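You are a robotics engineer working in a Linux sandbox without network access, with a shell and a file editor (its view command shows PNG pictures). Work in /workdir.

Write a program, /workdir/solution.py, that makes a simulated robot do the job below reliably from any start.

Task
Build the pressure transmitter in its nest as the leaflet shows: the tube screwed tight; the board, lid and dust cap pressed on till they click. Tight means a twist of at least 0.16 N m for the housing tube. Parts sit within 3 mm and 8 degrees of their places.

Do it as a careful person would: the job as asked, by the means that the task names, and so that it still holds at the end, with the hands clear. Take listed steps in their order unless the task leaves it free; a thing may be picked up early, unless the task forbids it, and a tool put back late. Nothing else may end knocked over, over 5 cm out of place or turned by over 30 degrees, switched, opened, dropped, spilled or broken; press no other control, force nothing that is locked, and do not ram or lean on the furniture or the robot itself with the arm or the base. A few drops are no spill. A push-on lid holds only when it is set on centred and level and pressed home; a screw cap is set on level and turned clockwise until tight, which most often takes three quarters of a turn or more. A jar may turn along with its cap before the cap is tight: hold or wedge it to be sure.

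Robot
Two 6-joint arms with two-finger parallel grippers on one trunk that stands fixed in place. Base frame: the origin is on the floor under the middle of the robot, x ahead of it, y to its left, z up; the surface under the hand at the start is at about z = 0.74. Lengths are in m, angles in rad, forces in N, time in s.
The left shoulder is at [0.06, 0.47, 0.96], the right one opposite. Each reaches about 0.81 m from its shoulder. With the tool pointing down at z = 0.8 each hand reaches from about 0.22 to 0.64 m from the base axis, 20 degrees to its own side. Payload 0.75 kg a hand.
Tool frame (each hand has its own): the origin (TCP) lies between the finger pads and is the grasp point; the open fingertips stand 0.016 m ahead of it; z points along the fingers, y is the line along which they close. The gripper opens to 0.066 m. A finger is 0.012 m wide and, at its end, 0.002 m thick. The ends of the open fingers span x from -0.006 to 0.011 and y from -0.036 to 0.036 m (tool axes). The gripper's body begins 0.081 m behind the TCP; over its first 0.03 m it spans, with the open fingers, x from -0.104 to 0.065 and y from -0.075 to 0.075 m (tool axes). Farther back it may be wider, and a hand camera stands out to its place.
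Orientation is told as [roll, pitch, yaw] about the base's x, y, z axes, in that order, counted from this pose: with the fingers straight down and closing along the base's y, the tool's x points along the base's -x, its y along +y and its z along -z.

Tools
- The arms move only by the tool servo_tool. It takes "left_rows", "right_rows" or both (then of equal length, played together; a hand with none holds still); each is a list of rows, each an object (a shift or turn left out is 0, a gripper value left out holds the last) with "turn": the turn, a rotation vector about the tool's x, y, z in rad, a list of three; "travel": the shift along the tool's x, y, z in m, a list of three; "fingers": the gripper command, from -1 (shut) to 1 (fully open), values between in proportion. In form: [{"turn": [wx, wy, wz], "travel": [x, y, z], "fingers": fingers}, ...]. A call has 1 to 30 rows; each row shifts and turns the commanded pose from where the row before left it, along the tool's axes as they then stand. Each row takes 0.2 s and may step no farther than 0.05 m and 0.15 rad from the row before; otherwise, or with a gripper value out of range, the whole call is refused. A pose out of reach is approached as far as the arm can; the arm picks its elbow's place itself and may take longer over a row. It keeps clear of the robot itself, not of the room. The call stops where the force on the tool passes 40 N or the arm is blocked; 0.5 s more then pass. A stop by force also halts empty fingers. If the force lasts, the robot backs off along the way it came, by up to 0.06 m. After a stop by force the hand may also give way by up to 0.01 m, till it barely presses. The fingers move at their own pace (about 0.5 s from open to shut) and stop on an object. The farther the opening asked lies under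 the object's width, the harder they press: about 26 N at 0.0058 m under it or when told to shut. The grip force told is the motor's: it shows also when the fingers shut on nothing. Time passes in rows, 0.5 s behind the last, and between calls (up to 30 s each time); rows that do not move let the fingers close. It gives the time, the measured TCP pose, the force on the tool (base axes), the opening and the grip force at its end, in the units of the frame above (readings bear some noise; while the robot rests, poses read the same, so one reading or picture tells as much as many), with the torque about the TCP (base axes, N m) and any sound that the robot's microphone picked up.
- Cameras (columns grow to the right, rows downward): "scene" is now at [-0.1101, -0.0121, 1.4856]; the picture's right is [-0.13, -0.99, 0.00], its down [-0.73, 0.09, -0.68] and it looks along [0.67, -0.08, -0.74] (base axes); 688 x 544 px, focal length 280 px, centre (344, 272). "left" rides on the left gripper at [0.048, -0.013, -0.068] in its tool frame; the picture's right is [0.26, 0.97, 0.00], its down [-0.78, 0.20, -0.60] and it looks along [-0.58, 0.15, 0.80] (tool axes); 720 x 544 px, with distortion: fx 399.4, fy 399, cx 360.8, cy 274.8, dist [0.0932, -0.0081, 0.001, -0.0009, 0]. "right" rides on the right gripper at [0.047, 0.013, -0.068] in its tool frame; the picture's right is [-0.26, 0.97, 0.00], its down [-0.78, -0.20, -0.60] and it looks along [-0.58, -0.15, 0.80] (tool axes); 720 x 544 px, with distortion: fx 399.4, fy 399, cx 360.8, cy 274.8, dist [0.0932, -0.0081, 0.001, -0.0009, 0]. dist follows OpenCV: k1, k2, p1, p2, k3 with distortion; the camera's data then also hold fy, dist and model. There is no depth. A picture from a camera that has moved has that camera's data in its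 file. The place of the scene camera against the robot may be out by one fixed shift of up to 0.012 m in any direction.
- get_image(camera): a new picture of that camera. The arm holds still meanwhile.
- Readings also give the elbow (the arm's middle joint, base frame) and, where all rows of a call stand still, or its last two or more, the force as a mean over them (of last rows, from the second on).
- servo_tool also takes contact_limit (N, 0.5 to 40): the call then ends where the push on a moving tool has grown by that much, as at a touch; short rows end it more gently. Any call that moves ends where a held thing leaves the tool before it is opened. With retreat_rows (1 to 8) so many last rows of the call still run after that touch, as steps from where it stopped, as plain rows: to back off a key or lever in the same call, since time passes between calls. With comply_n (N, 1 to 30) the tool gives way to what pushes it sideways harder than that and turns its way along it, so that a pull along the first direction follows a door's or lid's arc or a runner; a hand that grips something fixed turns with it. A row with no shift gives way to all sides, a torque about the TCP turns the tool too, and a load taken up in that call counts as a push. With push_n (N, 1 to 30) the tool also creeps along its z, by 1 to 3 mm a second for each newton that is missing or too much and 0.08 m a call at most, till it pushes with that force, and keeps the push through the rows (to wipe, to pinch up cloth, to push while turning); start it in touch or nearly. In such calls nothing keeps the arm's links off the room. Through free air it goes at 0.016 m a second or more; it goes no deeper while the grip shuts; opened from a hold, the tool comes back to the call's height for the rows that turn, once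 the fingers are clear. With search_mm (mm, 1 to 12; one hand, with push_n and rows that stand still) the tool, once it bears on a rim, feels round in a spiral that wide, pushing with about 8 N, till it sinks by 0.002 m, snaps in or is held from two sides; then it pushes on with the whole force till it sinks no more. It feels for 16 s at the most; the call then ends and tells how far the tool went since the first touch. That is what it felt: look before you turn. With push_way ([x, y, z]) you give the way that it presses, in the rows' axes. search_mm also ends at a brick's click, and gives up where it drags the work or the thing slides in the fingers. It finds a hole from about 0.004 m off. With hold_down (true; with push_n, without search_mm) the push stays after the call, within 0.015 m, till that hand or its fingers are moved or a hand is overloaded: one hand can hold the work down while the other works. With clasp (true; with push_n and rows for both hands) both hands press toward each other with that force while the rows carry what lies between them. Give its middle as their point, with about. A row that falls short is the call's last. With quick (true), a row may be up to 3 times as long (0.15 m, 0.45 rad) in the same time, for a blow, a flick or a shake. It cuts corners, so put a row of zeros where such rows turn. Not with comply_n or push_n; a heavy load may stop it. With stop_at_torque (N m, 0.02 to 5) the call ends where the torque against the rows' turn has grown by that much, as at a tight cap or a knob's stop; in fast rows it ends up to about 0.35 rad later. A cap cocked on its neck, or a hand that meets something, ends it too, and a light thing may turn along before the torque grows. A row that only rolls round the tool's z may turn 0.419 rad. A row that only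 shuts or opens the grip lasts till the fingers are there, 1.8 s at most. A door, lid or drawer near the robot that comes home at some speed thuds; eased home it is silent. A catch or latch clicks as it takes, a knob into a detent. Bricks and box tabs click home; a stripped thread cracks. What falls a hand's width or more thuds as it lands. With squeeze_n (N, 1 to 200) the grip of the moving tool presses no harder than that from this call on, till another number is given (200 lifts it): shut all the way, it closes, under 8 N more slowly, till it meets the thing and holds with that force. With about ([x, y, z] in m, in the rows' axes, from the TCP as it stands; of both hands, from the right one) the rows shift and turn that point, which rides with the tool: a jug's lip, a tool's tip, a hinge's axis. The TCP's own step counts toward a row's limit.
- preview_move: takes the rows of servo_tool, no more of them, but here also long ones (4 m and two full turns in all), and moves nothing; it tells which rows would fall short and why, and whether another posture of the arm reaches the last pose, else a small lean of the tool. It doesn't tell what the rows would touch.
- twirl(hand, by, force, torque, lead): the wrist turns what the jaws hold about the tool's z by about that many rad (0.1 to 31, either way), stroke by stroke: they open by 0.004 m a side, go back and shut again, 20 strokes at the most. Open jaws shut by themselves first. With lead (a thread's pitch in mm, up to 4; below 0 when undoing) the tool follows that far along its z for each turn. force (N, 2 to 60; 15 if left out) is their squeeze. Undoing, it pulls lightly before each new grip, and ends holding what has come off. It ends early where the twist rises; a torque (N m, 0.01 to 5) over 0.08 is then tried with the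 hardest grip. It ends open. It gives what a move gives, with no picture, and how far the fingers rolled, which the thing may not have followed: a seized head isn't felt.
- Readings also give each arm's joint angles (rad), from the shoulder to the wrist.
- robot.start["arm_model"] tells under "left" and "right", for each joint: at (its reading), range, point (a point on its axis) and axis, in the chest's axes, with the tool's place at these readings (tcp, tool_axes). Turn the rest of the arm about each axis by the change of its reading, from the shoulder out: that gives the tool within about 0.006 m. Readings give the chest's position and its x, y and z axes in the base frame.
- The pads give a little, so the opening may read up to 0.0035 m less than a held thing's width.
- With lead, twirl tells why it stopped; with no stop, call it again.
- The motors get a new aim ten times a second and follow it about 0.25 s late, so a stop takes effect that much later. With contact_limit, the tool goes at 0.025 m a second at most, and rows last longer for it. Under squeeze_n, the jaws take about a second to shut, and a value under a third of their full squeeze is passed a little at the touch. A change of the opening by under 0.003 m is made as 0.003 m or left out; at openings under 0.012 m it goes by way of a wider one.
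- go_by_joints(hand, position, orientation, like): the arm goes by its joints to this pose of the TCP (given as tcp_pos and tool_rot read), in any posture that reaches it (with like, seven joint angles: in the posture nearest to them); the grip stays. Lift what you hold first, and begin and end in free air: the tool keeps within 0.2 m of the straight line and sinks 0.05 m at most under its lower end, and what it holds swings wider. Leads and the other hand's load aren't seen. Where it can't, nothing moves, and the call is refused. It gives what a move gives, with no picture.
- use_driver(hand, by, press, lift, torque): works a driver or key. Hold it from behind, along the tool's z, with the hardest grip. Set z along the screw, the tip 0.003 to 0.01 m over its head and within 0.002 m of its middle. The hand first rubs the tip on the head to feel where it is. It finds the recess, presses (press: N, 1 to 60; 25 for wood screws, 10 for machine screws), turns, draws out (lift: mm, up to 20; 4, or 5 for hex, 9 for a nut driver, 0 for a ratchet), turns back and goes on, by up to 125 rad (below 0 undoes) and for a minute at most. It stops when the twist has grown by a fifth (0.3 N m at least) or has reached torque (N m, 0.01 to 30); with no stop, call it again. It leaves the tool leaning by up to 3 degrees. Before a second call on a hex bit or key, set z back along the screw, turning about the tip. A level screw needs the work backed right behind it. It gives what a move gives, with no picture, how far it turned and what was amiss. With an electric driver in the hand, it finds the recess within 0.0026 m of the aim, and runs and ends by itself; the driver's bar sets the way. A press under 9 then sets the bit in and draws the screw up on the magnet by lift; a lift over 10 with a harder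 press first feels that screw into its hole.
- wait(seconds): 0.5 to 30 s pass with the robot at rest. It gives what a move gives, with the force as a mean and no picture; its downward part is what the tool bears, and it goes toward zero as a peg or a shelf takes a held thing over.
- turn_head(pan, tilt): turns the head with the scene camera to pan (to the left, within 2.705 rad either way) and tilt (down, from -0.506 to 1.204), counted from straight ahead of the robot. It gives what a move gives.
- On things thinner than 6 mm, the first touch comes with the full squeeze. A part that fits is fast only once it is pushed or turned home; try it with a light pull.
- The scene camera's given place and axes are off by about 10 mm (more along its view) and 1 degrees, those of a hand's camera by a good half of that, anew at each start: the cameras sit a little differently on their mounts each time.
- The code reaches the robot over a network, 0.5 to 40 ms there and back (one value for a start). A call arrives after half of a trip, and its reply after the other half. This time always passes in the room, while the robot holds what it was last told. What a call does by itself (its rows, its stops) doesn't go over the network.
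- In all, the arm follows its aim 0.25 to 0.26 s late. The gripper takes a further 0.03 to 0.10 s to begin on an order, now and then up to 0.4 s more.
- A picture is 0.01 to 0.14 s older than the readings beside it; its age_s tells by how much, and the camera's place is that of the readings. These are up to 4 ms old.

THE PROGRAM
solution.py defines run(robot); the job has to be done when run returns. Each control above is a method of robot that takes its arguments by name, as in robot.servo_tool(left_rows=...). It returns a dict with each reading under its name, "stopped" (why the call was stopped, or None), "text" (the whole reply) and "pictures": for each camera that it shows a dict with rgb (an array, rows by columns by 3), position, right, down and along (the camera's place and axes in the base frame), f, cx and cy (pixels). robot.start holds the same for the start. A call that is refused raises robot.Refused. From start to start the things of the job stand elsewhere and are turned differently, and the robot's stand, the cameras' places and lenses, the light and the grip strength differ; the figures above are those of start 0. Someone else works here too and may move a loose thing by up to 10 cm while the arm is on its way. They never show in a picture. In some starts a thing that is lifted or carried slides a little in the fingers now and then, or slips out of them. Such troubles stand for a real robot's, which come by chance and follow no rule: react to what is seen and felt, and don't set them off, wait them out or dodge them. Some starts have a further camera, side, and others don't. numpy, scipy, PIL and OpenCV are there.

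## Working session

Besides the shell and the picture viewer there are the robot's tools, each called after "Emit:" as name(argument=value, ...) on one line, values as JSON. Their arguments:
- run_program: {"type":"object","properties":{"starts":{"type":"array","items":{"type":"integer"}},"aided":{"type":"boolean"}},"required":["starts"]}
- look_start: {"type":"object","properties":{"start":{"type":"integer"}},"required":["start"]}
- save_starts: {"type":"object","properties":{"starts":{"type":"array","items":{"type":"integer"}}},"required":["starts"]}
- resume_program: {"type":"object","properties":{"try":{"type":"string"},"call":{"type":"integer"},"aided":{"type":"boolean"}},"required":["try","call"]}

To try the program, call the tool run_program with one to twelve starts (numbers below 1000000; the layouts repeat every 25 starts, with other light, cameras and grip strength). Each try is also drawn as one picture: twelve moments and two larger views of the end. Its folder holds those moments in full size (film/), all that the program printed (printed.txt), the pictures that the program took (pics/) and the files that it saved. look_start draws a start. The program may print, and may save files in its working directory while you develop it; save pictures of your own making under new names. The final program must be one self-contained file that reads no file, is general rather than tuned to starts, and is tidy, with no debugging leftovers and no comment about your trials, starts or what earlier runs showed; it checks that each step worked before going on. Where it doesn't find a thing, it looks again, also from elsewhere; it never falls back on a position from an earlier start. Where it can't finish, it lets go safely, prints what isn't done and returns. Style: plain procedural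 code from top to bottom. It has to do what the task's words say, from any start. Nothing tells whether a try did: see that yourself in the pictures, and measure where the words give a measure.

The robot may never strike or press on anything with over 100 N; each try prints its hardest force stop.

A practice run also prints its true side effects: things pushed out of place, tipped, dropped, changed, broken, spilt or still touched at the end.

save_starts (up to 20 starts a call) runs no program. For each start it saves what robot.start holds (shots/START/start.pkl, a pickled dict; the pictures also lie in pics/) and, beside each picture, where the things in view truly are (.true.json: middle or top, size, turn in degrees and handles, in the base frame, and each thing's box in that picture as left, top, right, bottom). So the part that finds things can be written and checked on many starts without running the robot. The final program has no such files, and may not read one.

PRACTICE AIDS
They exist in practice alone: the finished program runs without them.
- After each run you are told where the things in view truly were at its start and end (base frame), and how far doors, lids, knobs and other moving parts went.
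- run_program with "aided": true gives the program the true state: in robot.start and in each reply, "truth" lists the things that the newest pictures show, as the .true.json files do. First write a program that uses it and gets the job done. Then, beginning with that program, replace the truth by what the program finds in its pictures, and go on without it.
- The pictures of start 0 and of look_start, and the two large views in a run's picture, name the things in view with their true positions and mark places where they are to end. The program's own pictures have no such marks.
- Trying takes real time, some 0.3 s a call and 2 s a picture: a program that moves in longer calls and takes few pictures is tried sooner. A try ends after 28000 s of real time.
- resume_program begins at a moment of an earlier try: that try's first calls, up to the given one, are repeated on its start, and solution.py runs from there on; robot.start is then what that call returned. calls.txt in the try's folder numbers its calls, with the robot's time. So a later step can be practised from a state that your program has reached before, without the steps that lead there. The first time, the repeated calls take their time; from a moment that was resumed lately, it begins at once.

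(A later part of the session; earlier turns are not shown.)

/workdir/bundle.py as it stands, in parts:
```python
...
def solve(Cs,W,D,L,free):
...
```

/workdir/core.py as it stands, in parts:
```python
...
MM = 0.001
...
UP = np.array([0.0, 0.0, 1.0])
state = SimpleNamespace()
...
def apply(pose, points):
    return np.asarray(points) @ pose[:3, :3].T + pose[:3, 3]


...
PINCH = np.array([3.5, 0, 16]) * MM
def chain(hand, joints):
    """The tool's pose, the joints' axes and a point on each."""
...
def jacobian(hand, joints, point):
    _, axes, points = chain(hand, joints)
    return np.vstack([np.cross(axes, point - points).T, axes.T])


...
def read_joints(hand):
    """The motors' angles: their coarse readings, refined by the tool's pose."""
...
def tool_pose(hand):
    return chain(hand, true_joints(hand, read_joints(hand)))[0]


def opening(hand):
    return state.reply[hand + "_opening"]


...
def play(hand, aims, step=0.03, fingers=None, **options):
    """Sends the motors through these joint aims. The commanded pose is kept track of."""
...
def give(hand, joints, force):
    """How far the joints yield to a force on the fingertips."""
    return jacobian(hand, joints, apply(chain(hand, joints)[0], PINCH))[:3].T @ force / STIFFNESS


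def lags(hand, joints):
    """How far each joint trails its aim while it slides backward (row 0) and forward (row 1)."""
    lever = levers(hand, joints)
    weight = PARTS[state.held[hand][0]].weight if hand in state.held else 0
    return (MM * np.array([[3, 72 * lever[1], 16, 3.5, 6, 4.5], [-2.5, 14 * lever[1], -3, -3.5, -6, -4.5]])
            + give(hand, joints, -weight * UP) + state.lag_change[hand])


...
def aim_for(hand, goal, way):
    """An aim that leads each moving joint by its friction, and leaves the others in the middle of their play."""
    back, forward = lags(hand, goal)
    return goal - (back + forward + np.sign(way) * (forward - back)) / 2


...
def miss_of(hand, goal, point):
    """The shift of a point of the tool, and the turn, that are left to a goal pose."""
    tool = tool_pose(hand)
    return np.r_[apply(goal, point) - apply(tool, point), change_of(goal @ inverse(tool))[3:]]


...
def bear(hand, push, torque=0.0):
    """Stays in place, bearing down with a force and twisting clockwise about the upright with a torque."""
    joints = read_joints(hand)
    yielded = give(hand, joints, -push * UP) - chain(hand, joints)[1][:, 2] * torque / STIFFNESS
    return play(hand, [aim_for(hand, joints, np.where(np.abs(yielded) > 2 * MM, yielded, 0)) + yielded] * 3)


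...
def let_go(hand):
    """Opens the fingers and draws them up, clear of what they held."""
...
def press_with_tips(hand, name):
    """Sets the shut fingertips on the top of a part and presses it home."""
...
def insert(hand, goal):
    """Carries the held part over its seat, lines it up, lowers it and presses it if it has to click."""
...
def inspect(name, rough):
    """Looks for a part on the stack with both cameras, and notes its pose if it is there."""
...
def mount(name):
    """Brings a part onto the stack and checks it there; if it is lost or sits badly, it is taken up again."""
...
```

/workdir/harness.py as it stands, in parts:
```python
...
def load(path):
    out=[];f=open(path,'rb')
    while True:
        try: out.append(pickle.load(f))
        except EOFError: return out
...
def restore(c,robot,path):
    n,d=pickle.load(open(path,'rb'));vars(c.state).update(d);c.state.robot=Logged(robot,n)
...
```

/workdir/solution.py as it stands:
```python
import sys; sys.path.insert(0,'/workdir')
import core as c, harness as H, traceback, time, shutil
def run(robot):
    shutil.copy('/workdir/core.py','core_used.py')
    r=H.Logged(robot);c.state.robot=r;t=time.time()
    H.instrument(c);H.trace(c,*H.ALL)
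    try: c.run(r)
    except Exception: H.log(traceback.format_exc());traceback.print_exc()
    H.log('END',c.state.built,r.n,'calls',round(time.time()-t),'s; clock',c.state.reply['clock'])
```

```bash
cd /workdir && ls runs/033_start7 && grep -n '' runs/033_start7/log.txt | awk -F: '$1>0' | grep -A200 'checkpoint lid' | cut -d: -f2- | cut -c1-170 | head -150
```

```text
calls.txt
ck_board.pkl
ck_cap.pkl
ck_carrier.pkl
ck_cell.pkl
ck_gasket.pkl
ck_lid.pkl
ck_port.pkl
ck_stock.pkl
ck_tube.pkl
core_used.py
film
film.png
fits
log.txt
pics
printed.txt
replies.pkl
solution.py
== checkpoint lid after call 617
622 plan   cap cost 5.44 right relay False q [ 1.05  0.45  2.16 -0.89  0.47  1.84] [ 0.81  0.85  0.84 -0.01  1.03  0.03]
625 resight   cap True [ 311.87 -178.67  747.37] lean 0 TRUE [ 310 -178  748] yaw 73.0 tilt 0
627 resight   cap True [ 312.1  -178.67  747.34] lean 0 TRUE [ 310 -178  748] yaw 73.0 tilt 0
629 inch right True [ 0.2 -1.  -0.7 -0.6  6.   3.7] z767.9 push 0 F[2.1, 3.1, -0.4] w29.0
630 inch right True [ 0.3  0.1  0.1  1.4 -5.1  2.9] z767.1 push 0 F[-2.3, -2.3, -1.7] w29.0
630 settle right True 2 calls [ 0.3  0.1  0.1  1.4 -5.1  2.9]
632 inch right True [ 0.7 -0.3 -0.3 -1.9 -1.3  4.4] z745.8 push 0 F[-3.3, -4.2, 4.4] w29.0
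633 inch right True [-0.6 -1.3 -0.4 -3.9 -3.6 -1.9] z745.9 push 0 F[-0.3, -1.0, -1.5] w29.0
634 inch right True [-0.1 -0.4 -0.1  5.7 -3.5  0.1] z745.6 push 0 F[-2.5, -5.9, 3.4] w29.0
634 settle right True 3 calls [-0.1 -0.4 -0.1  5.7 -3.5  0.1]
635 set_fingers right True -> 17.0 12.5N
636 pick right  
639 watch right True 
641 gauge right True rel [ 1.1 -0.6 18.  -6.  -7.   0. ] intool [ 3.47  0.96 18.45] axis [-392.   -4. -920.] sup 0.95
642 inch right True [ 0.6  0.3  3.2  9.4 -4.4 -0. ] z885.5 push 0 F[-12.9, -13.0, -1.0] w17.0
643 inch right True [-0.1  0.3  0.5  2.9 -1.3  6.8] z888.2 push 0 F[15.4, 17.1, 0.7] w17.0
643 settle right True 2 calls [-0.1  0.3  0.5  2.9 -1.3  6.8]
645 gauge right True rel [ 0.1 -0.3 14.6 -2.6  5.6  0. ] intool [ 3.14  0.97 18.54] axis [-394.   -2. -919.] sup 0.92
645 line_up right True 
646 inch right True [ 0.1  0.4 -0.   5.2 -2.5  0.4] z886.3 push 0 F[15.1, 16.2, 0.7] w17.0
647 inch right True [ 0.1  0.4 -0.6  4.3 -1.7  0.3] z884.9 push 0 F[15.2, 16.2, 0.5] w17.0
648 inch right True [ 0.1  0.3 -1.2 -5.3  7.8 -0.9] z884.1 push 0 F[15.4, 16.3, -0.2] w17.0
649 inch right True [-1.8 -1.7 -3.5 -4.6  5.1  5.4] z885.6 push 0 F[-5.4, -6.7, -0.2] w17.0
650 inch right True [-0.4  0.1 -1.4 -4.3  5.7  5. ] z884.9 push 0 F[15.0, 15.5, -0.1] w17.0
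651 inch right True [-0.6 -0.   1.2  2.2 -2.7 11.5] z881.8 push 2 F[-12.3, -14.2, -1.6] w17.0
652 inch right True [-0.5  0.1 -0.7  3.4 -1.1  6.1] z880.5 push 0 F[14.5, 15.8, -0.5] w17.0
653 inch right True [-0.3 -0.2 -2.  -3.1  3.6  5.5] z880.5 push 0 F[15.3, 15.7, 0.7] w17.0
654 inch right True [-0.6 -0.1  0.1  0.6  5.2  4.4] z878.5 push 0 F[-6.7, -7.9, -0.3] w17.0
655 inch right True [-0.3 -0.3  0.5  0.4  1.1  4.3] z875.9 push 0 F[-7.0, -6.8, 0.2] w17.0
656 inch right True [-0.3 -0.1 -1.3  0.3 -0.4  4.8] z875.2 push 0 F[6.2, 7.0, 1.9] w17.0
657 inch right True [-0.4 -0.2 -1.6 -1.2  0.2  4.9] z874.8 push 0 F[9.6, 10.0, 4.6] w17.0
658 inch right True [-0.7 -0.5 -2.  -3.5  0.2  5.4] z874.8 push 0 F[-7.8, -8.4, 2.8] w17.0
659 inch right True [-0.7 -0.5 -1.9  1.4 -2.3 -1.9] z874.8 push 2 F[-9.7, -10.6, 3.0] w17.0
659 lower right  14 calls left 1.1
660 bear right True (np.int64(5),) z[505.26  -3.24 882.77] F[10.2, 10.0, 14.2] twist -0.01 w17.0
661 bear right True (np.int64(8),) z[502.98  -5.33 877.37] F[9.9, 9.4, 14.5] twist -0.00 w16.8
662 bear right True (np.int64(11),) z[501.92  -6.15 877.73] F[0.5, -0.4, 15.9] twist 0.04 w16.8
663 bear right True (np.int64(14),) z[500.    -7.38 877.81] F[1.0, 0.4, 20.1] twist 0.05 w16.8
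664 bear right True (np.int64(17),) z[499.02  -7.82 877.75] F[9.5, 9.5, 22.7] twist 0.16 w16.8
665 bear right True (np.int64(20),) z[497.99  -8.44 877.84] F[15.8, 17.4, 27.1] twist 0.12 w16.8
666 bear right True (np.int64(23),) z[497.11  -8.81 877.9 ] F[6.7, 6.3, 28.0] twist 0.06 w16.8
667 bear right True (np.int64(26),) z[496.79  -9.36 877.89] F[10.2, 9.9, 29.0] twist 0.07 w16.8
668 bear right True (np.int64(29),) z[496.54 -10.64 877.76] F[14.4, 16.5, 32.5] twist 0.11 w16.6
669 bear right True (1,) z[497.99  -9.88 877.96] F[-6.0, -6.0, 1.9] twist -0.02 w16.6
671 insert right  
677 inspect  True cap rel [  0.1  -0.2   1.4 -12.6 -17.3   0.1] sup 0.95 TRUE [500   0 885] yaw 119.0 tilt 0
680 set_fingers right True -> 0.0 25.8N
682 inch right True [ 0.9  0.1 -1.  -4.4 -6.3  3.2] z896.1 push 0 F[-1.9, -2.4, 4.9] w0.0
683 inch right True [-1.6 -1.2 -2.2 -8.5  9.1  0.9] z897.4 push 0 F[1.6, 0.3, 2.7] w0.0
684 inch right True [-0.4 -0.2 -0.9  0.4 -0.3  2. ] z896.0 push 0 F[-6.6, -7.2, 2.0] w0.0
684 settle right True 3 calls [-0.4 -0.2 -0.9  0.4 -0.3  2. ]
685 inch right True [-0.6 -0.7 -2.7 -9.2  3.1  2.5] z895.8 push 0 F[9.6, 10.0, 3.6] w0.0
686 inch right True [ -0.8  -1.   -4.4 -10.3   4.1   2.4] z896.0 push 0 F[-2.9, -2.5, 4.8] w0.0
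687 inch right True [-0.9 -1.  -5.9 -6.  -0.   2.4] z896.0 push 0 F[-8.4, -9.9, 3.5] w0.0
688 bear right True (np.int64(5),) z[504.75  -2.19 894.92] F[-3.5, -3.6, 9.5] twist -0.03 w0.0
689 bear right True (np.int64(8),) z[503.7   -3.04 894.98] F[4.8, 5.0, 15.0] twist 0.03 w0.0
690 bear right True (np.int64(11),) z[502.    -3.97 894.92] F[4.4, 4.3, 17.0] twist -0.05 w0.0
691 bear right True (np.int64(14),) z[499.35  -5.78 895.07] F[5.0, 4.4, 20.9] twist 0.07 w0.0
692 bear right True (np.int64(17),) z[497.66  -7.22 895.16] F[4.8, 4.2, 21.6] twist -0.04 w0.0
693 bear right True (np.int64(20),) z[497.36  -7.75 895.26] F[11.9, 12.5, 24.5] twist -0.03 w0.0
694 bear right True (np.int64(23),) z[479.34 -27.32 841.21] F[0.9, -0.2, 2.3] twist -0.07 w0.0
695 bear right True (1,) z[478.65 -28.12 837.75] F[-7.5, -9.2, -0.1] twist 0.01 w0.0
696 press_with_tips right  
702 inspect  True cap rel [  0.6  -0.4   1.4 -20.5 -19.4   0.2] sup 0.92 TRUE [500   0 885] yaw 119.0 tilt 0
705 set_fingers right True -> 0.0 25.4N
707 inch right True [ 0.1  0.7 -1.   2.4  5.1 -2.6] z896.2 push 0 F[1.5, 1.6, 4.8] w0.0
708 inch right True [-0.3 -0.4 -1.  -1.1  3.5 -1.3] z896.2 push 0 F[-9.9, -9.3, 1.9] w0.0
708 settle right True 2 calls [-0.3 -0.4 -1.  -1.1  3.5 -1.3]
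709 inch right True [-0.4 -0.4 -3.  -0.6  3.  -1.3] z896.1 push 0 F[-7.9, -8.3, 2.7] w0.0
710 inch right True [-0.8 -0.7 -4.6 -1.6  4.  -1.2] z896.2 push 0 F[-8.6, -8.0, 3.5] w0.0
711 inch right True [-1.9 -1.3 -5.8 -9.3 11.2 -0.9] z895.9 push 0 F[-6.8, -6.5, 6.8] w0.0
712 bear right True (np.int64(5),) z[506.49  -1.03 895.31] F[3.2, 4.2, 12.2] twist 0.02 w0.0
713 bear right True (np.int64(8),) z[504.75  -2.2  894.64] F[1.8, 2.2, 14.8] twist 0.06 w0.0
714 bear right True (np.int64(11),) z[503.02  -3.35 894.86] F[5.3, 5.2, 18.1] twist -0.01 w0.0
715 bear right True (np.int64(14),) z[500.28  -4.9  894.84] F[0.1, -1.6, 20.3] twist -0.01 w0.0
716 bear right True (np.int64(17),) z[497.98  -6.65 895.05] F[5.9, 6.5, 24.7] twist -0.08 w0.0
717 bear right True (np.int64(20),) z[497.17  -7.58 895.08] F[11.5, 12.0, 25.6] twist -0.05 w0.0
718 bear right True (np.int64(23),) z[478.89 -27.2  840.59] F[0.3, 0.0, 2.5] twist 0.01 w0.0
719 bear right True (1,) z[478.02 -27.87 836.92] F[-7.9, -8.5, -0.3] twist -0.00 w0.0
720 press_with_tips right  
726 inspect  True cap rel [  0.2  -0.1   1.4 -15.9 -20.8   0.2] sup 0.91 TRUE [500   0 885] yaw 119.0 tilt 0
726 fasten  False cap
731 plan   cap cost 3.19 right relay False q [ 0.82  0.74  1.07 -0.06  0.78  0.08] [ 0.81  0.76  1.04 -0.02  0.82  0.04]
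734 resight   cap True [506.16  -2.55 884.38] lean 1 TRUE [500   0 885] yaw 119.0 tilt 0
736 resight   cap True [505.19  -2.85 884.73] lean 1 TRUE [500   0 885] yaw 119.0 tilt 0
738 inch right True [ 0.1  0.8 -1.4  1.5  2.9 -1.2] z906.2 push 0 F[11.6, 12.3, -1.6] w28.5
739 inch right True [-1.1 -1.2 -1.8 -9.8  9.4 -1.3] z906.5 push 0 F[-1.0, -0.4, 2.3] w28.5
740 inch right True [ 0.5  0.5 -0.4 -1.   1.5 -1.1] z905.2 push 0 F[1.7, 3.1, -1.4] w28.5
740 settle right True 3 calls [ 0.5  0.5 -0.4 -1.   1.5 -1.1]
742 inch right True [-1.1 -1.1 -2.2 -2.4  5.6  2.5] z885.1 push 0 F[-9.8, -11.2, -0.9] w28.5
743 inch right True [-0.9 -0.8 -1.4 -3.3 -2.2  1.6] z884.3 push 0 F[-3.8, -3.4, 1.7] w28.5
744 inch right True [ 0.3  0.6 -0.1  4.3  1.3  2.2] z883.0 push 0 F[12.3, 12.6, -1.8] w28.5
745 inch right True [ 0.1  0.3 -0.5  0.6 -0.4  2.5] z883.3 push 0 F[-1.3, -2.0, -0.8] w28.5
745 settle right True 4 calls [ 0.1  0.3 -0.5  0.6 -0.4  2.5]
746 set_fingers right True -> 17.0 13.4N
747 pick right  
750 watch right True 
752 gauge right True rel [ 3.2  0.1 32.3 -5.  -2.9  0. ] intool [ 4.15  0.64 18.82] axis [-513.    7. -858.] sup 0.95
753 inch right True [ 0.6 -0.1 -9.9 -0.8 -0.5  2.9] z898.7 push 0 F[12.8, 14.8, -1.0] w17.0
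754 inch right True [ 0.9  0.6  1.1  0.8 -1.1  1.6] z887.7 push 0 F[1.5, 2.3, 3.6] w17.0
755 inch right True [-1.7 -0.6 -1.2 -0.4  7.7  0.3] z890.0 push 0 F[-10.1, -11.2, -1.2] w17.0
756 inch right True [ 0.9 -0.8 -0.2 -1.8 -6.5  0.7] z889.0 push 0 F[-2.4, -1.1, -2.4] w17.0
757 inch right True [-0.7  0.8 -0.3  7.   2.9 -1.9] z889.1 push 0 F[4.6, 5.2, -1.1] w17.0
758 inch right True [ 0.   0.1 -0.4  2.1 -2.1  2. ] z889.2 push 0 F[5.4, 5.8, 0.0] w17.0
758 settle right True 6 calls [ 0.   0.1 -0.4  2.1 -2.1  2. ]
760 gauge right True rel [ 0.2  0.  15.2 -2.3 -9.5  0. ] intool [ 4.08  0.72 19.07] axis [-502.   10. -865.] sup 0.92
760 line_up right True 
761 inch right True [-0.8 -1.3 -1.3 -1.8  2.7  0.4] z888.3 push 0 F[0.4, -0.2, 1.7] w17.0
762 inch right True [-0.3 -0.8 -1.3 -2.2  2.1  0.6] z887.6 push 0 F[11.9, 13.1, -2.7] w17.0
763 inch right True [ 0.5  0.6  0.1  4.2 -1.6 -0.9] z885.5 push 0 F[-8.7, -8.1, -0.3] w17.0
764 inch right True [-0.6 -0.5 -1.  -0.3  2.6 -0.9] z884.5 push 0 F[-2.9, -3.4, 2.9] w17.0
765 inch right True [-0.9 -0.8 -0.9 -0.7  3.  -0.8] z883.4 push 0 F[-3.6, -4.5, 1.2] w17.0
766 inch right True [ 0.2  0.3 -0.9 -3.   4.3 -0.8] z882.3 push 0 F[14.1, 14.2, -1.1] w17.0
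767 inch right True [-0.3 -0.2 -1.5 -2.   4.3 -0.9] z881.8 push 0 F[-7.9, -8.5, 1.0] w17.0
768 inch right True [-0.2 -0.3 -0.2  1.8  0.5 -0.9] z879.9 push 0 F[-2.1, -3.0, 2.0] w17.0
769 inch right True [-0.1 -0.1  0.5  4.3 -2.  -0.8] z877.4 push 0 F[-6.7, -7.5, 0.6] w17.0
770 inch right True [-0.   0.6 -0.   1.3  0.5 -0.5] z875.4 push 0 F[13.4, 13.6, -1.1] w17.0
771 inch right True [-0.5  0.1 -1.7 -3.1 -1.5  1.1] z875.2 push 0 F[-8.1, -9.4, 2.0] w17.0
772 inch right True [-0.9 -0.7 -2.1 -3.7 -1.1  0.8] z875.3 push 0 F[-10.1, -11.0, 2.5] w17.0
773 inch right True [-0.8 -0.5 -1.9 -4.3 -0.5  0.9] z875.1 push 2 F[10.3, 10.3, 5.2] w17.0
773 lower right  13 calls left 1.3
774 bear right True (np.int64(5),) z[506.37  -2.44 883.98] F[3.4, 4.2, 11.0] twist 0.03 w17.0
775 bear right True (np.int64(8),) z[504.66  -3.64 883.47] F[-3.9, -4.5, 11.3] twist 0.03 w17.0
776 bear right True (np.int64(11),) z[502.52  -5.8  878.08] F[7.8, 8.1, 14.7] twist 0.05 w17.0
777 bear right True (np.int64(14),) z[500.79  -7.17 878.38] F[4.2, 3.9, 20.0] twist 0.02 w16.9
778 bear right True (np.int64(17),) z[498.84  -8.57 878.6 ] F[8.7, 9.6, 23.0] twist 0.12 w16.8
779 bear right True (np.int64(20),) z[497.61  -9.78 878.72] F[2.8, 3.9, 22.4] twist 0.05 w16.8
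780 bear right True (np.int64(23),) z[497.44 -10.46 878.4 ] F[11.5, 11.9, 25.0] twist 0.02 w16.8
781 bear right True (np.int64(26),) z[497.11 -10.97 878.43] F[16.0, 16.7, 28.7] twist 0.10 w16.8
782 bear right True (np.int64(29),) z[496.97 -11.33 878.51] F[14.3, 14.5, 31.1] twist 0.01 w16.8
783 bear right True (1,) z[497.82 -10.56 878.99] F[-0.9, -1.1, 2.4] twist 0.02 w16.8
785 insert right  
791 inspect  True cap rel [ -0.   -0.1   1.5 -15.6 -14.1   0.1] sup 0.92 TRUE [500   0 885] yaw 126.0 tilt 0
794 set_fingers right True -> 0.0 25.7N
796 inch right True [ 0.8  0.6 -0.9  4.8 -1.4  3.4] z896.1 push 0 F[1.4, 1.3, 4.4] w0.0
797 inch right True [-0.4 -0.3 -0.7 -0.   2.9  2. ] z896.0 push 0 F[-5.5, -5.0, 3.7] w0.0
797 settle right True 2 calls [-0.4 -0.3 -0.7 -0.   2.9  2. ]
798 inch right True [-0.6 -0.5 -2.6 -0.7  3.5  2. ] z895.9 push 0 F[-3.6, -2.9, 4.0] w0.0
799 inch right True [-2.  -1.5 -4.4 -8.7 11.1  2.3] z896.1 push 0 F[3.4, 4.3, 9.0] w0.0
800 inch right True [-0.9 -0.9 -5.6 -3.8  1.   2.7] z895.8 push 0 F[-9.3, -10.0, 4.1] w0.0
801 bear right True (np.int64(5),) z[505.2   -1.89 895.33] F[3.2, 4.1, 10.9] twist 0.02 w0.0
802 bear right True (np.int64(8),) z[504.07  -3.11 894.95] F[-3.2, -2.6, 12.1] twist 0.09 w0.0
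803 bear right True (np.int64(11),) z[503.03  -3.93 894.67] F[2.2, 3.6, 16.7] twist 0.02 w0.0
804 bear right True (np.int64(14),) z[500.64  -5.26 895.06] F[0.9, 1.4, 18.9] twist 0.06 w0.0
805 bear right True (np.int64(17),) z[498.27  -6.75 894.89] F[4.9, 4.9, 23.8] twist 0.03 w0.0
806 bear right True (np.int64(20),) z[497.31  -7.84 895.04] F[5.3, 6.1, 23.9] twist -0.03 w0.0
807 bear right True (np.int64(23),) z[496.    -9.58 894.91] F[5.2, 5.9, 27.4] twist 0.06 w0.0
808 bear right True (np.int64(26),) z[475.58 -31.58 835.08] F[-2.3, -1.9, 2.5] twist -0.02 w0.0
809 bear right True (1,) z[474.84 -32.62 830.82] F[-8.0, -8.9, 1.0] twist -0.02 w0.0
```

```bash
cd /workdir && tail -75 runs/033_start7/log.txt | cut -c1-170; cat runs/033_start7/printed.txt | tail
```

```text
1972 inch right True [ 0.9  1.5  2.2  6.4 -4.6  1.4] z880.7 push 0 F[7.2, 6.6, -3.5] w28.9
1973 inch right True [ 1.   0.9  0.8  2.9 -3.3  1.5] z882.1 push 0 F[3.9, 4.0, -3.6] w28.9
1974 inch right True [-0.1 -0.4 -0.4 -4.3  3.6  1.1] z883.2 push 0 F[2.5, 1.7, 0.3] w28.9
1974 settle right True 7 calls [-0.1 -0.4 -0.4 -4.3  3.6  1.1]
1975 set_fingers right True -> 17.2 12.9N
1976 pick right  
1979 watch right True 
1981 gauge right True rel [-1.7  1.7 20.4  1.5 13.4  0. ] intool [ 3.84  0.61 18.05] axis [-508.    1. -862.] sup 0.95
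1982 inch right True [ 1.8  2.   2.3  5.5 -7.8  0.2] z886.5 push 0 F[5.6, 6.0, 1.2] w17.2
1983 inch right True [ 0.4  0.4  6.8  3.3 -6.   0.2] z881.9 push 0 F[-7.8, -8.9, 0.2] w17.2
1984 inch right True [ 0.4  0.8 -0.4 -1.8 -0.6  0.5] z889.1 push 0 F[10.6, 11.4, -3.1] w17.2
1985 inch right True [ 1.   0.1  1.4 -7.5 -1.2  0.9] z887.3 push 0 F[-0.1, 0.0, -1.2] w17.2
1986 inch right True [ 1.7  1.4  2.9  4.3 -4.2 -1.2] z885.8 push 0 F[-8.1, -8.1, 3.4] w17.2
1987 inch right True [ 1.6  1.4  2.9  4.  -3.9 -1.1] z885.8 push 0 F[-7.5, -8.7, 3.7] w17.2
1988 inch right True [ 1.4  1.3  2.9  4.4 -3.4 -1.3] z885.8 push 0 F[-6.8, -7.9, 2.7] w17.2
1989 inch right True [ 0.3  1.4  2.6  8.8 -1.7 -1.8] z886.2 push 0 F[-4.8, -4.4, -1.7] w17.2
1990 inch right True [-0.1  0.5  1.1  2.1 -0.4 -0.6] z887.7 push 0 F[8.0, 8.0, -3.7] w17.2
1990 settle right True 9 calls [-0.1  0.5  1.1  2.1 -0.4 -0.6]
1992 gauge right True rel [ 0.2 -0.3 14.2 -2.6 -7.3  0. ] intool [ 3.37  0.81 18.02] axis [-500.    3. -866.] sup 0.89
1992 line_up right True 
1993 inch right True [ 1.5  1.4  7.9 10.9 -6.9 -0.2] z878.1 push 0 F[-8.3, -10.1, -0.5] w17.2
1994 inch right True [ 0.2  0.2  0.1  2.8  1.1 -0.8] z876.0 push 0 F[5.8, 5.7, 1.5] w17.2
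1995 inch right True [-1.2 -1.2 -1.1 -1.2  5.  -0.7] z875.1 push 0 F[-10.0, -10.3, 6.0] w17.2
1996 inch right True [-0.2 -0.1 -2.   0.5  3.4 -0.7] z875.1 push 0 F[12.3, 13.1, 0.8] w17.2
1997 inch right True [-0.2 -0.2 -1.9 -0.1  3.8 -0.8] z875.0 push 0 F[-0.2, -1.2, 7.2] w17.2
1998 inch right True [-0.4 -0.4 -1.9 -1.   4.7 -0.8] z874.9 push 2 F[-4.0, -5.8, 8.3] w17.2
1998 lower right  6 calls left 1.1
1999 bear right True (np.int64(5),) z[503.35  -5.16 878.36] F[-3.3, -4.1, 11.7] twist 0.05 w16.9
2000 bear right True (np.int64(8),) z[502.05  -5.9  878.29] F[2.8, 2.7, 16.6] twist 0.04 w16.9
2001 bear right True (np.int64(11),) z[501.34  -6.49 878.23] F[2.5, 3.9, 18.5] twist 0.08 w16.8
2002 bear right True (np.int64(14),) z[499.01  -8.   878.25] F[-1.2, -2.4, 22.4] twist 0.13 w16.8
2003 bear right True (np.int64(17),) z[498.48  -8.56 878.6 ] F[7.1, 7.1, 24.5] twist 0.12 w16.8
2004 bear right True (np.int64(20),) z[498.    -9.35 878.67] F[6.7, 7.5, 24.8] twist 0.01 w16.8
2005 bear right True (np.int64(23),) z[497.36 -10.08 878.53] F[6.0, 6.5, 29.2] twist 0.12 w16.8
2006 bear right True (np.int64(26),) z[496.49 -11.09 878.56] F[7.1, 6.9, 29.8] twist -0.02 w16.9
2007 bear right True (np.int64(29),) z[496.05 -11.65 878.54] F[13.2, 13.7, 32.1] twist -0.05 w16.8
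2008 bear right True (1,) z[497.09 -10.89 878.79] F[0.3, -0.2, 5.4] twist -0.05 w16.6
2010 insert right  
2016 inspect  True cap rel [  0.   -0.1   1.5 -15.7 -20.1   0.2] sup 0.90 TRUE [500   0 885] yaw 123.0 tilt 0
2019 set_fingers right True -> 0.0 26.2N
2021 inch right True [ 0.9  0.1 -1.7  5.6 -4.2 -0.9] z896.9 push 0 F[3.2, 4.7, 2.6] w0.0
2022 inch right True [ 0.3  0.7 -1.   5.6 -2.9 -1.1] z896.2 push 0 F[1.1, 3.0, 2.9] w0.0
2023 inch right True [-0.1 -0.3 -0.6  1.3  1.3 -1.6] z895.8 push 0 F[-5.8, -6.2, 7.4] w0.0
2023 settle right True 3 calls [-0.1 -0.3 -0.6  1.3  1.3 -1.6]
2024 inch right True [-0.3 -0.4 -2.5  1.4  1.2 -1.6] z895.6 push 0 F[-7.9, -7.8, 8.8] w0.0
2025 inch right True [-0.7 -0.7 -4.1 -1.2  3.7 -1.4] z895.8 push 0 F[7.3, 6.9, 8.5] w0.0
2026 inch right True [-1.5 -1.3 -5.7 -6.1  8.2 -1. ] z895.9 push 0 F[-4.9, -6.1, 12.1] w0.0
2027 bear right True (np.int64(5),) z[504.17  -2.78 894.49] F[-3.5, -4.2, 15.0] twist 0.05 w0.0
2028 bear right True (np.int64(8),) z[504.    -3.53 894.59] F[7.0, 7.5, 18.6] twist 0.04 w0.0
2029 bear right True (np.int64(11),) z[501.73  -5.02 894.47] F[1.4, 0.9, 20.7] twist 0.07 w0.0
2030 bear right True (np.int64(14),) z[499.58  -6.3  894.78] F[3.6, 5.0, 24.5] twist -0.03 w0.0
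2031 bear right True (np.int64(17),) z[497.62  -7.6  894.71] F[6.5, 6.6, 29.3] twist 0.01 w0.0
2032 bear right True (np.int64(20),) z[495.75  -9.4  894.61] F[4.3, 5.7, 28.3] twist 0.02 w0.0
2033 bear right True (np.int64(23),) z[495.48 -10.29 894.59] F[9.8, 10.4, 30.8] twist -0.04 w0.0
2034 bear right True (np.int64(26),) z[495.35 -10.8  894.64] F[13.6, 14.6, 32.7] twist 0.00 w0.0
2035 bear right True (np.int64(29),) z[469.8  -38.22 821.99] F[-0.1, -1.2, 2.3] twist -0.02 w0.0
2036 bear right True (1,) z[468.19 -39.72 813.95] F[-2.5, -3.0, 1.9] twist 0.02 w0.0
2037 press_with_tips right  
2043 inspect  True cap rel [  0.3  -0.3   1.4 -19.8 -20.2   0.2] sup 0.89 TRUE [500   0 885] yaw 121.0 tilt 0
2046 set_fingers right True -> 0.0 25.2N
2048 inch right True [ 0.5 -0.1 -0.7  0.9 -0.7 -3.3] z895.9 push 0 F[10.7, 12.9, 0.5] w0.0
2048 settle right True 1 calls [ 0.5 -0.1 -0.7  0.9 -0.7 -3.3]
2049 inch right True [-1.2 -1.1 -2.9  1.5  7.1 -5.1] z896.1 push 0 F[-8.0, -9.0, 8.9] w0.0
2050 inch right True [-1.6 -1.6 -4.6 -4.6  8.8  2.1] z896.2 push 0 F[3.6, 2.7, 7.0] w0.0
2051 inch right True [ -2.4  -2.3  -5.8 -11.5  12.1   2.7] z896.0 push 0 F[3.4, 3.7, 14.2] w0.0
2052 bear right True (np.int64(5),) z[505.21  -0.56 894.9 ] F[-0.2, 0.9, 16.3] twist 0.00 w0.0
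2053 HEARD  snap
2053 bear right True (np.int64(8),) z[504.    -2.01 893.89] F[3.4, 2.8, 18.4] twist 0.07 w0.0
2054 bear right True (1,) z[504.15  -1.99 894.3 ] F[-6.8, -6.5, 6.6] twist 0.05 w0.0
2055 press_with_tips right  
2061 inspect  True cap rel [  0.2  -0.3   0.3 -27.5 -21.7   0.3] sup 0.92 TRUE [500   0 883] yaw 119.0 tilt 0
2061 fasten  True cap
2061 note_built   cap
== checkpoint cap after call 2061
END ['port', 'gasket', 'cell', 'carrier', 'board', 'tube', 'lid', 'cap'] 2065 calls 3209 s; clock 2906.0
```

```bash
cd /workdir && cat dev.py prof.py | head -60; sed -n 655,672p runs/033_start7/calls.txt | cut -c1-150
```

```text
import numpy as np, cv2, pickle, json
from kin import *
np.set_printoptions(precision=4,suppress=True,linewidth=200)
SH={'left':np.array([.06,.47,.96]),'right':np.array([.06,-.47,.96])}
class Dev:
    def __init__(s,robot):
        s.robot=robot;s.r=robot.start;s.m=robot.start['arm_model'];s.cmd={};s.log=[];s.n=0
    def q(s,h): return np.array(s.r[h+'_joint angles'])
    def pose(s,h): return np.array(s.r[h+'_tcp_pos']),R_of(s.r[h+'_tool_rot'])
    def rec(s,kind,r):
        s.r=r;s.log.append((kind,{k:v for k,v in r.items() if k not in('pictures','text')},dict(s.cmd)));return r
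    def go(s,h,P,R):
        q,e=ik(s.m[h],P,R,[0.7,0.3,0,1.3,0,1.3,0])
        if e>1e-3: print('unreach',P,e);return None
        try: r=s.robot.go_by_joints(hand=h,position=list(map(float,P)),orientation=rpy_of(R).tolist(),like=q.tolist())
        except s.robot.Refused as e: print('refused',e);return None
        s.cmd[h]=(np.array(P),R);return s.rec('go',r)
    def line(s,h,P,R,step=0.02,fingers=None,**kw):
        P0,R0=s.cmd[h];w=Rot.from_matrix(R0.T@R).as_rotvec()
        n=int(max(1,np.ceil(np.linalg.norm(P-P0)/step),np.ceil(np.linalg.norm(w)/0.12)))
        rows=[]
        for i in range(n):
            Ri=R0@rv(w*i/n);rows.append({'travel':(Ri.T@(P-P0)/n).tolist(),'turn':(w/n).tolist()})
            if fingers is not None: rows[-1]['fingers']=fingers
        s.cmd[h]=(np.array(P),R)
        for i in range(0,n,30): r=s.rec('line',s.robot.servo_tool(**{h+'_rows':rows[i:i+30]},**kw))
        return r
    def pic(s,c,tag=''):
        r=s.robot.get_image(camera=c);p=dict(r['pictures'][c]);p['tag']=tag;p['truth']=r.get('truth');p['cam']=c
        s.log.append(('pic',p,{k:v for k,v in s.r.items() if k not in('pictures','text')},dict(s.cmd)))
        cv2.imwrite(f'p{s.n:03d}_{c}_{tag}.png',p['rgb'][...,::-1]);s.n+=1
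        return p
    def save(s): pickle.dump((s.m,s.log),open('log.pkl','wb'))
def tool(az,tilt,roll=0):
    return rv([0,0,az])@rv([0,-tilt,0])@D@rv([0,0,roll])
def azim(h,P): return np.arctan2(P[1]-SH[h][1],P[0]-SH[h][0])
def view(h,T,dist,tilt,daz=0,roll=0):
    R=tool(azim(h,T)+daz,tilt,roll)
    al=np.array([-.577,.153 if h=='left' else -.153,.802])
    return np.array(T)-R@al*dist,R
import sys,cProfile,pstats,resource,importlib.util,time,os
os.environ['OPENBLAS_NUM_THREADS']='1'
import harness as H, pickle
run=sys.argv[1]
spec=importlib.util.spec_from_file_location('c',sys.argv[2] if len(sys.argv)>2 else f'runs/{run}/core_used.py');c=importlib.util.module_from_spec(spec);spec.loader.exec_module(c)
class Stream:
    class Refused(Exception): pass
    def __init__(s,p): s.f=open(p,'rb');s.start=pickle.load(s.f)[2];s.n=0
    def __getattr__(s,name):
        def call(**kw):
            n,k,r=pickle.load(s.f);s.n+=1
            if s.n%60==0: print(s.n,resource.getrusage(0).ru_maxrss//1024,'MB',round(time.process_time()),'s')
            if n!=name: raise SystemExit(f'differs {s.n}')
            return r
        return call
p=cProfile.Profile();p.enable()
try: c.run(Stream(f'runs/{run}/replies.pkl'))
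except SystemExit as e: print(e)
p.disable();pstats.Stats(p).sort_stats('cumtime').print_stats('core|src',28)
655 1007.1 s servo_tool
656 1008.1 s servo_tool
657 1009.0 s servo_tool
658 1010.0 s servo_tool
659 1011.0 s servo_tool
660 1012.1 s servo_tool
661 1013.8 s servo_tool
662 1014.9 s servo_tool
663 1016.1 s servo_tool
664 1017.2 s servo_tool
665 1018.4 s servo_tool
666 1019.5 s servo_tool
667 1020.7 s servo_tool
668 1021.9 s servo_tool
669 1023.4 s servo_tool
670 1024.8 s servo_tool
671 1027.1 s servo_tool
672 1028.1 s servo_tool
```

```bash
cd /workdir && cat > ck.py <<'EOF'
"""ck.py run tag call : replays from a checkpoint up to a call and saves the state there."""
import sys,importlib.util,os,pickle
os.environ['OPENBLAS_NUM_THREADS']='1'
run,tag,N=sys.argv[1],sys.argv[2],int(sys.argv[3])
spec=importlib.util.spec_from_file_location('c',f'runs/{run}/core_used.py');c=importlib.util.module_from_spec(spec);spec.loader.exec_module(c)
n,d=pickle.load(open(f'runs/{run}/ck_{tag}.pkl','rb'));vars(c.state).update(d)
class Stream:
    class Refused(Exception): pass
    def __init__(s,p,n):
        s.f=open(p,'rb');s.start=pickle.load(s.f)[2];s.n=n
        for _ in range(n): pickle.load(s.f)
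    def __getattr__(s,name):
        def call(**kw):
            k,_,r=pickle.load(s.f);s.n+=1
            if k!=name: raise SystemExit(f'differs {s.n}')
            if s.n==N:
                if name!='get_image': c.state.reply=r
                pickle.dump((N,{k:v for k,v in vars(c.state).items() if k!='robot'}),open(f'runs/{run}/ck_{N}.pkl','wb'));raise SystemExit('saved')
            return r
        return call
c.state.robot=Stream(f'runs/{run}/replies.pkl',n)
for name in c.PARTS:
    if name not in c.state.built: c.mount(name)
EOF
time python3 ck.py 033_start7 lid 659
cat > exp.py <<'EOF'
import sys; sys.path.insert(0,'/workdir')
import core as c, harness as H, traceback, numpy as np
from core import *
def show(tag,h,p0):
    r=state.reply;H.log(state.robot.n,tag,'d',(apply(tool_pose(h),PINCH)-p0)*1000,'F',r[h+'_wrist_force'],'dq',(read_joints(h)-show.q0)*1000,'aim-q',(state.aim[h]-read_joints(h))*1000,f'w{opening(h)*1000:.1f}',r['stopped'] or '')
def run(robot):
    H.restore(c,robot,'/workdir/runs/033_start7/ck_659.pkl');h='right'
    p0=apply(tool_pose(h),PINCH);q0=show.q0=read_joints(h)
    H.log('q',q0,'lags',lags(h,q0)*1000,'give10',give(h,q0,-10*UP)*1000)
    clicks=state.clicks
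    for push in np.arange(5,33,3):
        q=read_joints(h);y=give(h,q,-push*UP)
        J=jacobian(h,q,apply(chain(h,q)[0],PINCH));miss=np.r_[(p0-apply(tool_pose(h),PINCH))[:2],0]
        back=np.r_[np.linalg.solve(J[:3,:3],miss),0,0,0]
        aim=aim_for(h,q+back,np.array([0,1,0,0,0,0]))+y
        ok=play(h,[aim]*3);show(f'push {push}',h,p0)
        if state.clicks>clicks or not ok: break
    bear(h,1);show('rest',h,p0)
EOF
cp exp.py solution.py
```

```text
saved

real	0m3.060s
user	0m2.174s
sys	0m0.350s
```

Emit:
resume_program(try="033_start7", call=659, aided=true)

```text
start 7: the program ran to its end; ended at 1024 s after 11 calls; force stops 0; side effects: tx lid is still touched; tx dust is still touched; picture: runs/034_start7/film.png
truly, at the start (base frame, m): pressure port middle [0.615, 0.15, 0.766], turned -97.0 degrees; sealing gasket middle [0.428, 0.161, 0.772], turned -119.0 degrees; measuring cell middle [0.416, 0.324, 0.747], turned -4.0 degrees; board carrier middle [0.52, 0.343, 0.752], turned -170.0 degrees; circuit board middle [0.411, 0.13, 0.781], turned -119.0 degrees; housing tube middle [0.601, -0.031, 0.761], turned 73.0 degrees; connector lid middle [0.515, -0.127, 0.754], turned -12.0 degrees; dust cap middle [0.31, -0.178, 0.748], turned 73.0 degrees; parts holder middle [0.433, 0.17, 0.757], turned -119.0 degrees
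truly, at the end (base frame, m): pressure port middle [0.5, 0.0, 0.777], turned -151.0 degrees; sealing gasket middle [0.499, 0.0, 0.798], turned -61.0 degrees; measuring cell middle [0.499, 0.0, 0.807], turned -97.0 degrees; board carrier middle [0.499, 0.0, 0.819], turned 92.0 degrees; circuit board middle [0.499, -0.001, 0.837], turned -88.0 degrees; housing tube middle [0.499, -0.001, 0.826], turned -177.0 degrees; connector lid middle [0.498, -0.001, 0.873], turned 2.0 degrees; dust cap middle [0.499, -0.001, 0.885], turned 117.0 degrees; parts holder middle [0.433, 0.17, 0.757], turned -119.0 degrees; transmitter leaflet middle [0.765, 0.068, 0.873], turned -88.0 degrees
```

```bash
cd /workdir && cat runs/034_start7/log.txt
```

```text
q [ 0.82  0.86  0.8  -0.02  1.1   0.02] lags [[  2.73  46.42  23.76   7.24   9.51   2.17]
 [ -2.48   8.28  -6.64  -3.01  -1.66 -10.55]] give10 [ 0.   22.95 16.37  1.3  17.27  0.03]
660 push 5 d [-0.31  0.07  0.07] F [-9.7, -9.3, 5.5] dq [  0.42   4.82 -10.76   0.12  11.14   0.05] aim-q [-0.55 -1.63 10.38 -1.59 -6.42  4.15] w17.0 
661 push 8 d [-0.66 -0.29 -0.15] F [-5.1, -6.1, 9.2] dq [  0.45   4.97 -11.02   0.14  13.87   0.05] aim-q [-0.58 10.44  3.87 -1.09  6.98  4.22] w17.0 
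662 push 11 d [-0.87 -0.59 -0.35] F [-2.4, -2.0, 13.3] dq [  0.37   5.32 -11.56   0.12  16.15   0.03] aim-q [-0.5  18.69  6.28 -0.68 12.41  4.25] w17.0 
663 push 14 d [-2.13 -2.06 -5.37] F [-4.1, -4.7, 14.2] dq [  0.27  15.05 -17.44   0.15  28.53  -0.03] aim-q [-0.38 17.34 14.49 -0.32  7.26  4.29] w17.2 
664 push 17 d [-1.88 -1.93 -5.49] F [3.9, 3.1, 22.1] dq [  0.3   21.15 -29.58  -0.32  38.38  -0.26] aim-q [-0.39 33.88 14.71  0.57 13.59  4.47] w17.2 
665 push 20 d [-2.19 -2.3  -5.42] F [-9.2, -9.2, 19.1] dq [  0.24  29.87 -48.83   0.    58.65  -1.6 ] aim-q [-0.15 37.31 27.98  0.25  7.66  5.6 ] w17.2 
666 push 23 d [-2.57 -2.55 -5.47] F [-10.0, -10.2, 22.0] dq [  0.93  38.87 -68.07  -1.51  78.32  -1.34] aim-q [-0.87 45.47 29.74  2.47 12.02  4.02] w17.0 
667 push 26 d [-2.7  -2.61 -5.44] F [-10.6, -11.4, 26.0] dq [  0.98  50.77 -93.2   -1.1  101.35  -3.44] aim-q [-0.39 50.89 37.52  1.29 12.19  6.39] w17.0 
668 push 29 d [-3.32 -3.12 -5.8 ] F [-10.7, -9.9, 28.6] dq [   0.86   56.41 -104.67   -0.05  115.18   -4.86] aim-q [-0.32 64.56 27.26  1.05 24.61  5.74] w17.0 
669 push 32 d [-3.97 -3.43 -5.46] F [-10.1, -11.2, 31.9] dq [   1.7    62.48 -119.09   -1.31  131.25   -4.6 ] aim-q [-1.44 73.59 29.96  3.55 25.57  4.06] w17.0 
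670 rest d [-3.19 -2.62 -5.6 ] F [-8.6, -8.4, 1.4] dq [   1.25   67.36 -127.56    0.06  132.7    -4.84] aim-q [  0.32 -10.95   1.48  -3.34  -3.98   4.43] w16.9 
```

```bash
cd /workdir && cat > exp.py <<'EOF'
import sys; sys.path.insert(0,'/workdir')
import core as c, harness as H, traceback, numpy as np
from core import *
def show(tag,h,start,q0):
    r=state.reply;H.log(state.robot.n,tag,'d',-miss_of(h,start,PINCH)*1000,'F',r[h+'_wrist_force'],'dq',(read_joints(h)-q0)*1000,'aim-q',(state.aim[h]-read_joints(h))*1000,f'w{opening(h)*1000:.1f}',r['stopped'] or '')
def press(h,strongest):
    clicks,start,q0,trim=state.clicks,tool_pose(h),read_joints(h),np.zeros(6)
    J=jacobian(h,q0,apply(chain(h,q0)[0],PINCH))
    H.log('q',q0,'lags',lags(h,q0)*1000,'give10',give(h,q0,-10*UP)*1000)
    for push in np.arange(4,strongest+1,2):
        miss=miss_of(h,start,PINCH)
        if state.clicks>clicks or miss[2]>4*MM: break
        trim+=0.7*np.linalg.solve(J,miss*[1,1,0,1,1,1])
        ok=play(h,[aim_for(h,q0,np.array([0,1,0,0,0,0]))+give(h,q0,-push*UP)+trim]*3);show(f'push {push}',h,start,q0)
        if not ok: break
c.press=press
def run(robot):
    H.restore(c,robot,'/workdir/runs/033_start7/ck_659.pkl');h='right'
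    press(h,10);bear(h,1);let_go(h)
    inspect('cap',state.things['cap'])
    press_with_tips(h,'cap')
    H.log('clicks',state.clicks)
EOF
cp exp.py solution.py
```

```text
(no output)
```

Emit:
resume_program(try="033_start7", call=659, aided=true)

```text
start 7: the program ran to its end; ended at 1054 s after 30 calls; force stops 0; side effects: none; picture: runs/035_start7/film.png
truly, at the start (base frame, m): pressure port middle [0.615, 0.15, 0.766], turned -97.0 degrees; sealing gasket middle [0.428, 0.161, 0.772], turned -119.0 degrees; measuring cell middle [0.416, 0.324, 0.747], turned -4.0 degrees; board carrier middle [0.52, 0.343, 0.752], turned -170.0 degrees; circuit board middle [0.411, 0.13, 0.781], turned -119.0 degrees; housing tube middle [0.601, -0.031, 0.761], turned 73.0 degrees; connector lid middle [0.515, -0.127, 0.754], turned -12.0 degrees; dust cap middle [0.31, -0.178, 0.748], turned 73.0 degrees; parts holder middle [0.433, 0.17, 0.757], turned -119.0 degrees
truly, at the end (base frame, m): pressure port middle [0.5, 0.0, 0.777], turned -151.0 degrees; housing tube middle [0.5, 0.0, 0.825], turned -177.0 degrees; connector lid middle [0.5, 0.0, 0.873], turned 2.0 degrees; dust cap middle [0.5, 0.0, 0.883], turned 118.0 degrees; parts holder middle [0.433, 0.17, 0.757], turned -119.0 degrees; transmitter leaflet middle [0.765, 0.068, 0.873], turned -88.0 degrees
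```

```bash
cd /workdir && cat runs/035_start7/log.txt
```

```text
q [ 0.82  0.86  0.8  -0.02  1.1   0.02] lags [[  2.73  46.42  23.76   7.24   9.51   2.17]
 [ -2.48   8.28  -6.64  -3.01  -1.66 -10.55]] give10 [ 0.   22.95 16.37  1.3  17.27  0.03]
660 push 4 d [-0.42  0.16  0.1  -0.5   0.74  0.44] F [-4.8, -4.3, 6.2] dq [ 0.6  -0.06 -0.47  0.15  1.41  0.13] aim-q [-0.73  0.96 -1.54 -1.75  1.58  4.07] w17.0 
661 push 6 d [-0.41  0.07  0.   -1.35  1.5   0.32] F [0.9, 1.2, 9.2] dq [ 0.51  0.92 -2.3   0.13  3.4   0.1 ] aim-q [-1.06  4.55  3.74 -1.58  2.27  4.  ] w17.0 
662 push 8 d [-0.28  0.02 -0.09 -4.72  1.43 -1.47] F [-8.2, -8.7, 9.9] dq [ 1.37  3.99 -8.4  -3.42  8.9   3.17] aim-q [-2.28  5.41 14.74  2.14 -2.16  0.85] w17.0 
663 push 10 d [-0.07  0.04 -0.79 -2.16 -1.04 -1.44] F [7.6, 7.9, 15.7] dq [ 1.14  1.31 -0.05 -3.49 -0.34  3.16] aim-q [-3.    9.92 15.66  4.84  4.16 -1.38] w17.0 
q [ 0.82  0.71  1.08  0.    0.8  -0.03] lags [[  2.73  45.07  23.76   7.43  11.01   2.17]
 [ -2.48   8.88  -8.14  -3.01  -1.66 -10.77]] give10 [ 0.   23.   17.5  -0.1  24.41  0.04]
681 push 4 d [ 0.16  0.06 -0.08  0.25 -0.29 -0.08] F [-1.4, -1.4, 7.1] dq [-0.11  0.47 -0.43 -0.03 -0.42 -0.02] aim-q [-0.02 -0.16 -0.38 -2.23  5.51  4.33] w0.0 
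682 push 6 d [-0.57 -0.39 -0.42 -2.92  2.83  0.18] F [-0.7, -0.8, 9.8] dq [ 0.23  0.27 -0.62  0.03  4.41  0.03] aim-q [-0.28  4.37  3.7  -2.28  5.7   4.31] w0.0 
683 push 8 d [-1.21 -0.42 -0.85 -4.27  5.19  0.51] F [-4.4, -3.7, 11.2] dq [ 0.7   0.47 -0.51  0.87  6.7  -0.03] aim-q [-0.91  8.83  8.06 -3.16  4.42  4.33] w0.0 
684 push 10 d [-1.41 -0.52 -0.96 -7.23  3.63  2.2 ] F [-5.0, -4.5, 13.1] dq [ 1.59  0.41 -0.43 -2.31  7.76 -0.16] aim-q [-2.29 13.68 12.89 -0.6   1.98  4.45] w0.0 
685 push 12 d [-1.89 -0.4  -1.56 -6.07  6.76 -1.8 ] F [-3.8, -4.6, 16.5] dq [ 2.18  0.85  0.29 -2.09  7.94  5.2 ] aim-q [-4.   18.12 17.2   0.81 -0.55 -0.87] w0.0 
686 push 14 d [-1.61 -0.21 -1.64 -4.13  4.91 -1.87] F [-2.5, -2.7, 19.4] dq [ 2.07  0.54  2.18 -2.1   3.68  5.19] aim-q [-5.41 23.4  20.51  2.21  0.19 -4.49] w0.0 
687 HEARD  snap
687 push 16 d [-0.54 -0.28 -1.68  1.22  0.92  0.98] F [3.3, 3.5, 23.5] dq [-0.35 -0.93  7.54  2.81 -6.87 -2.3 ] aim-q [-4.44 30.14 19.11 -1.31 10.03 -0.59] w0.0 
clicks 3
```

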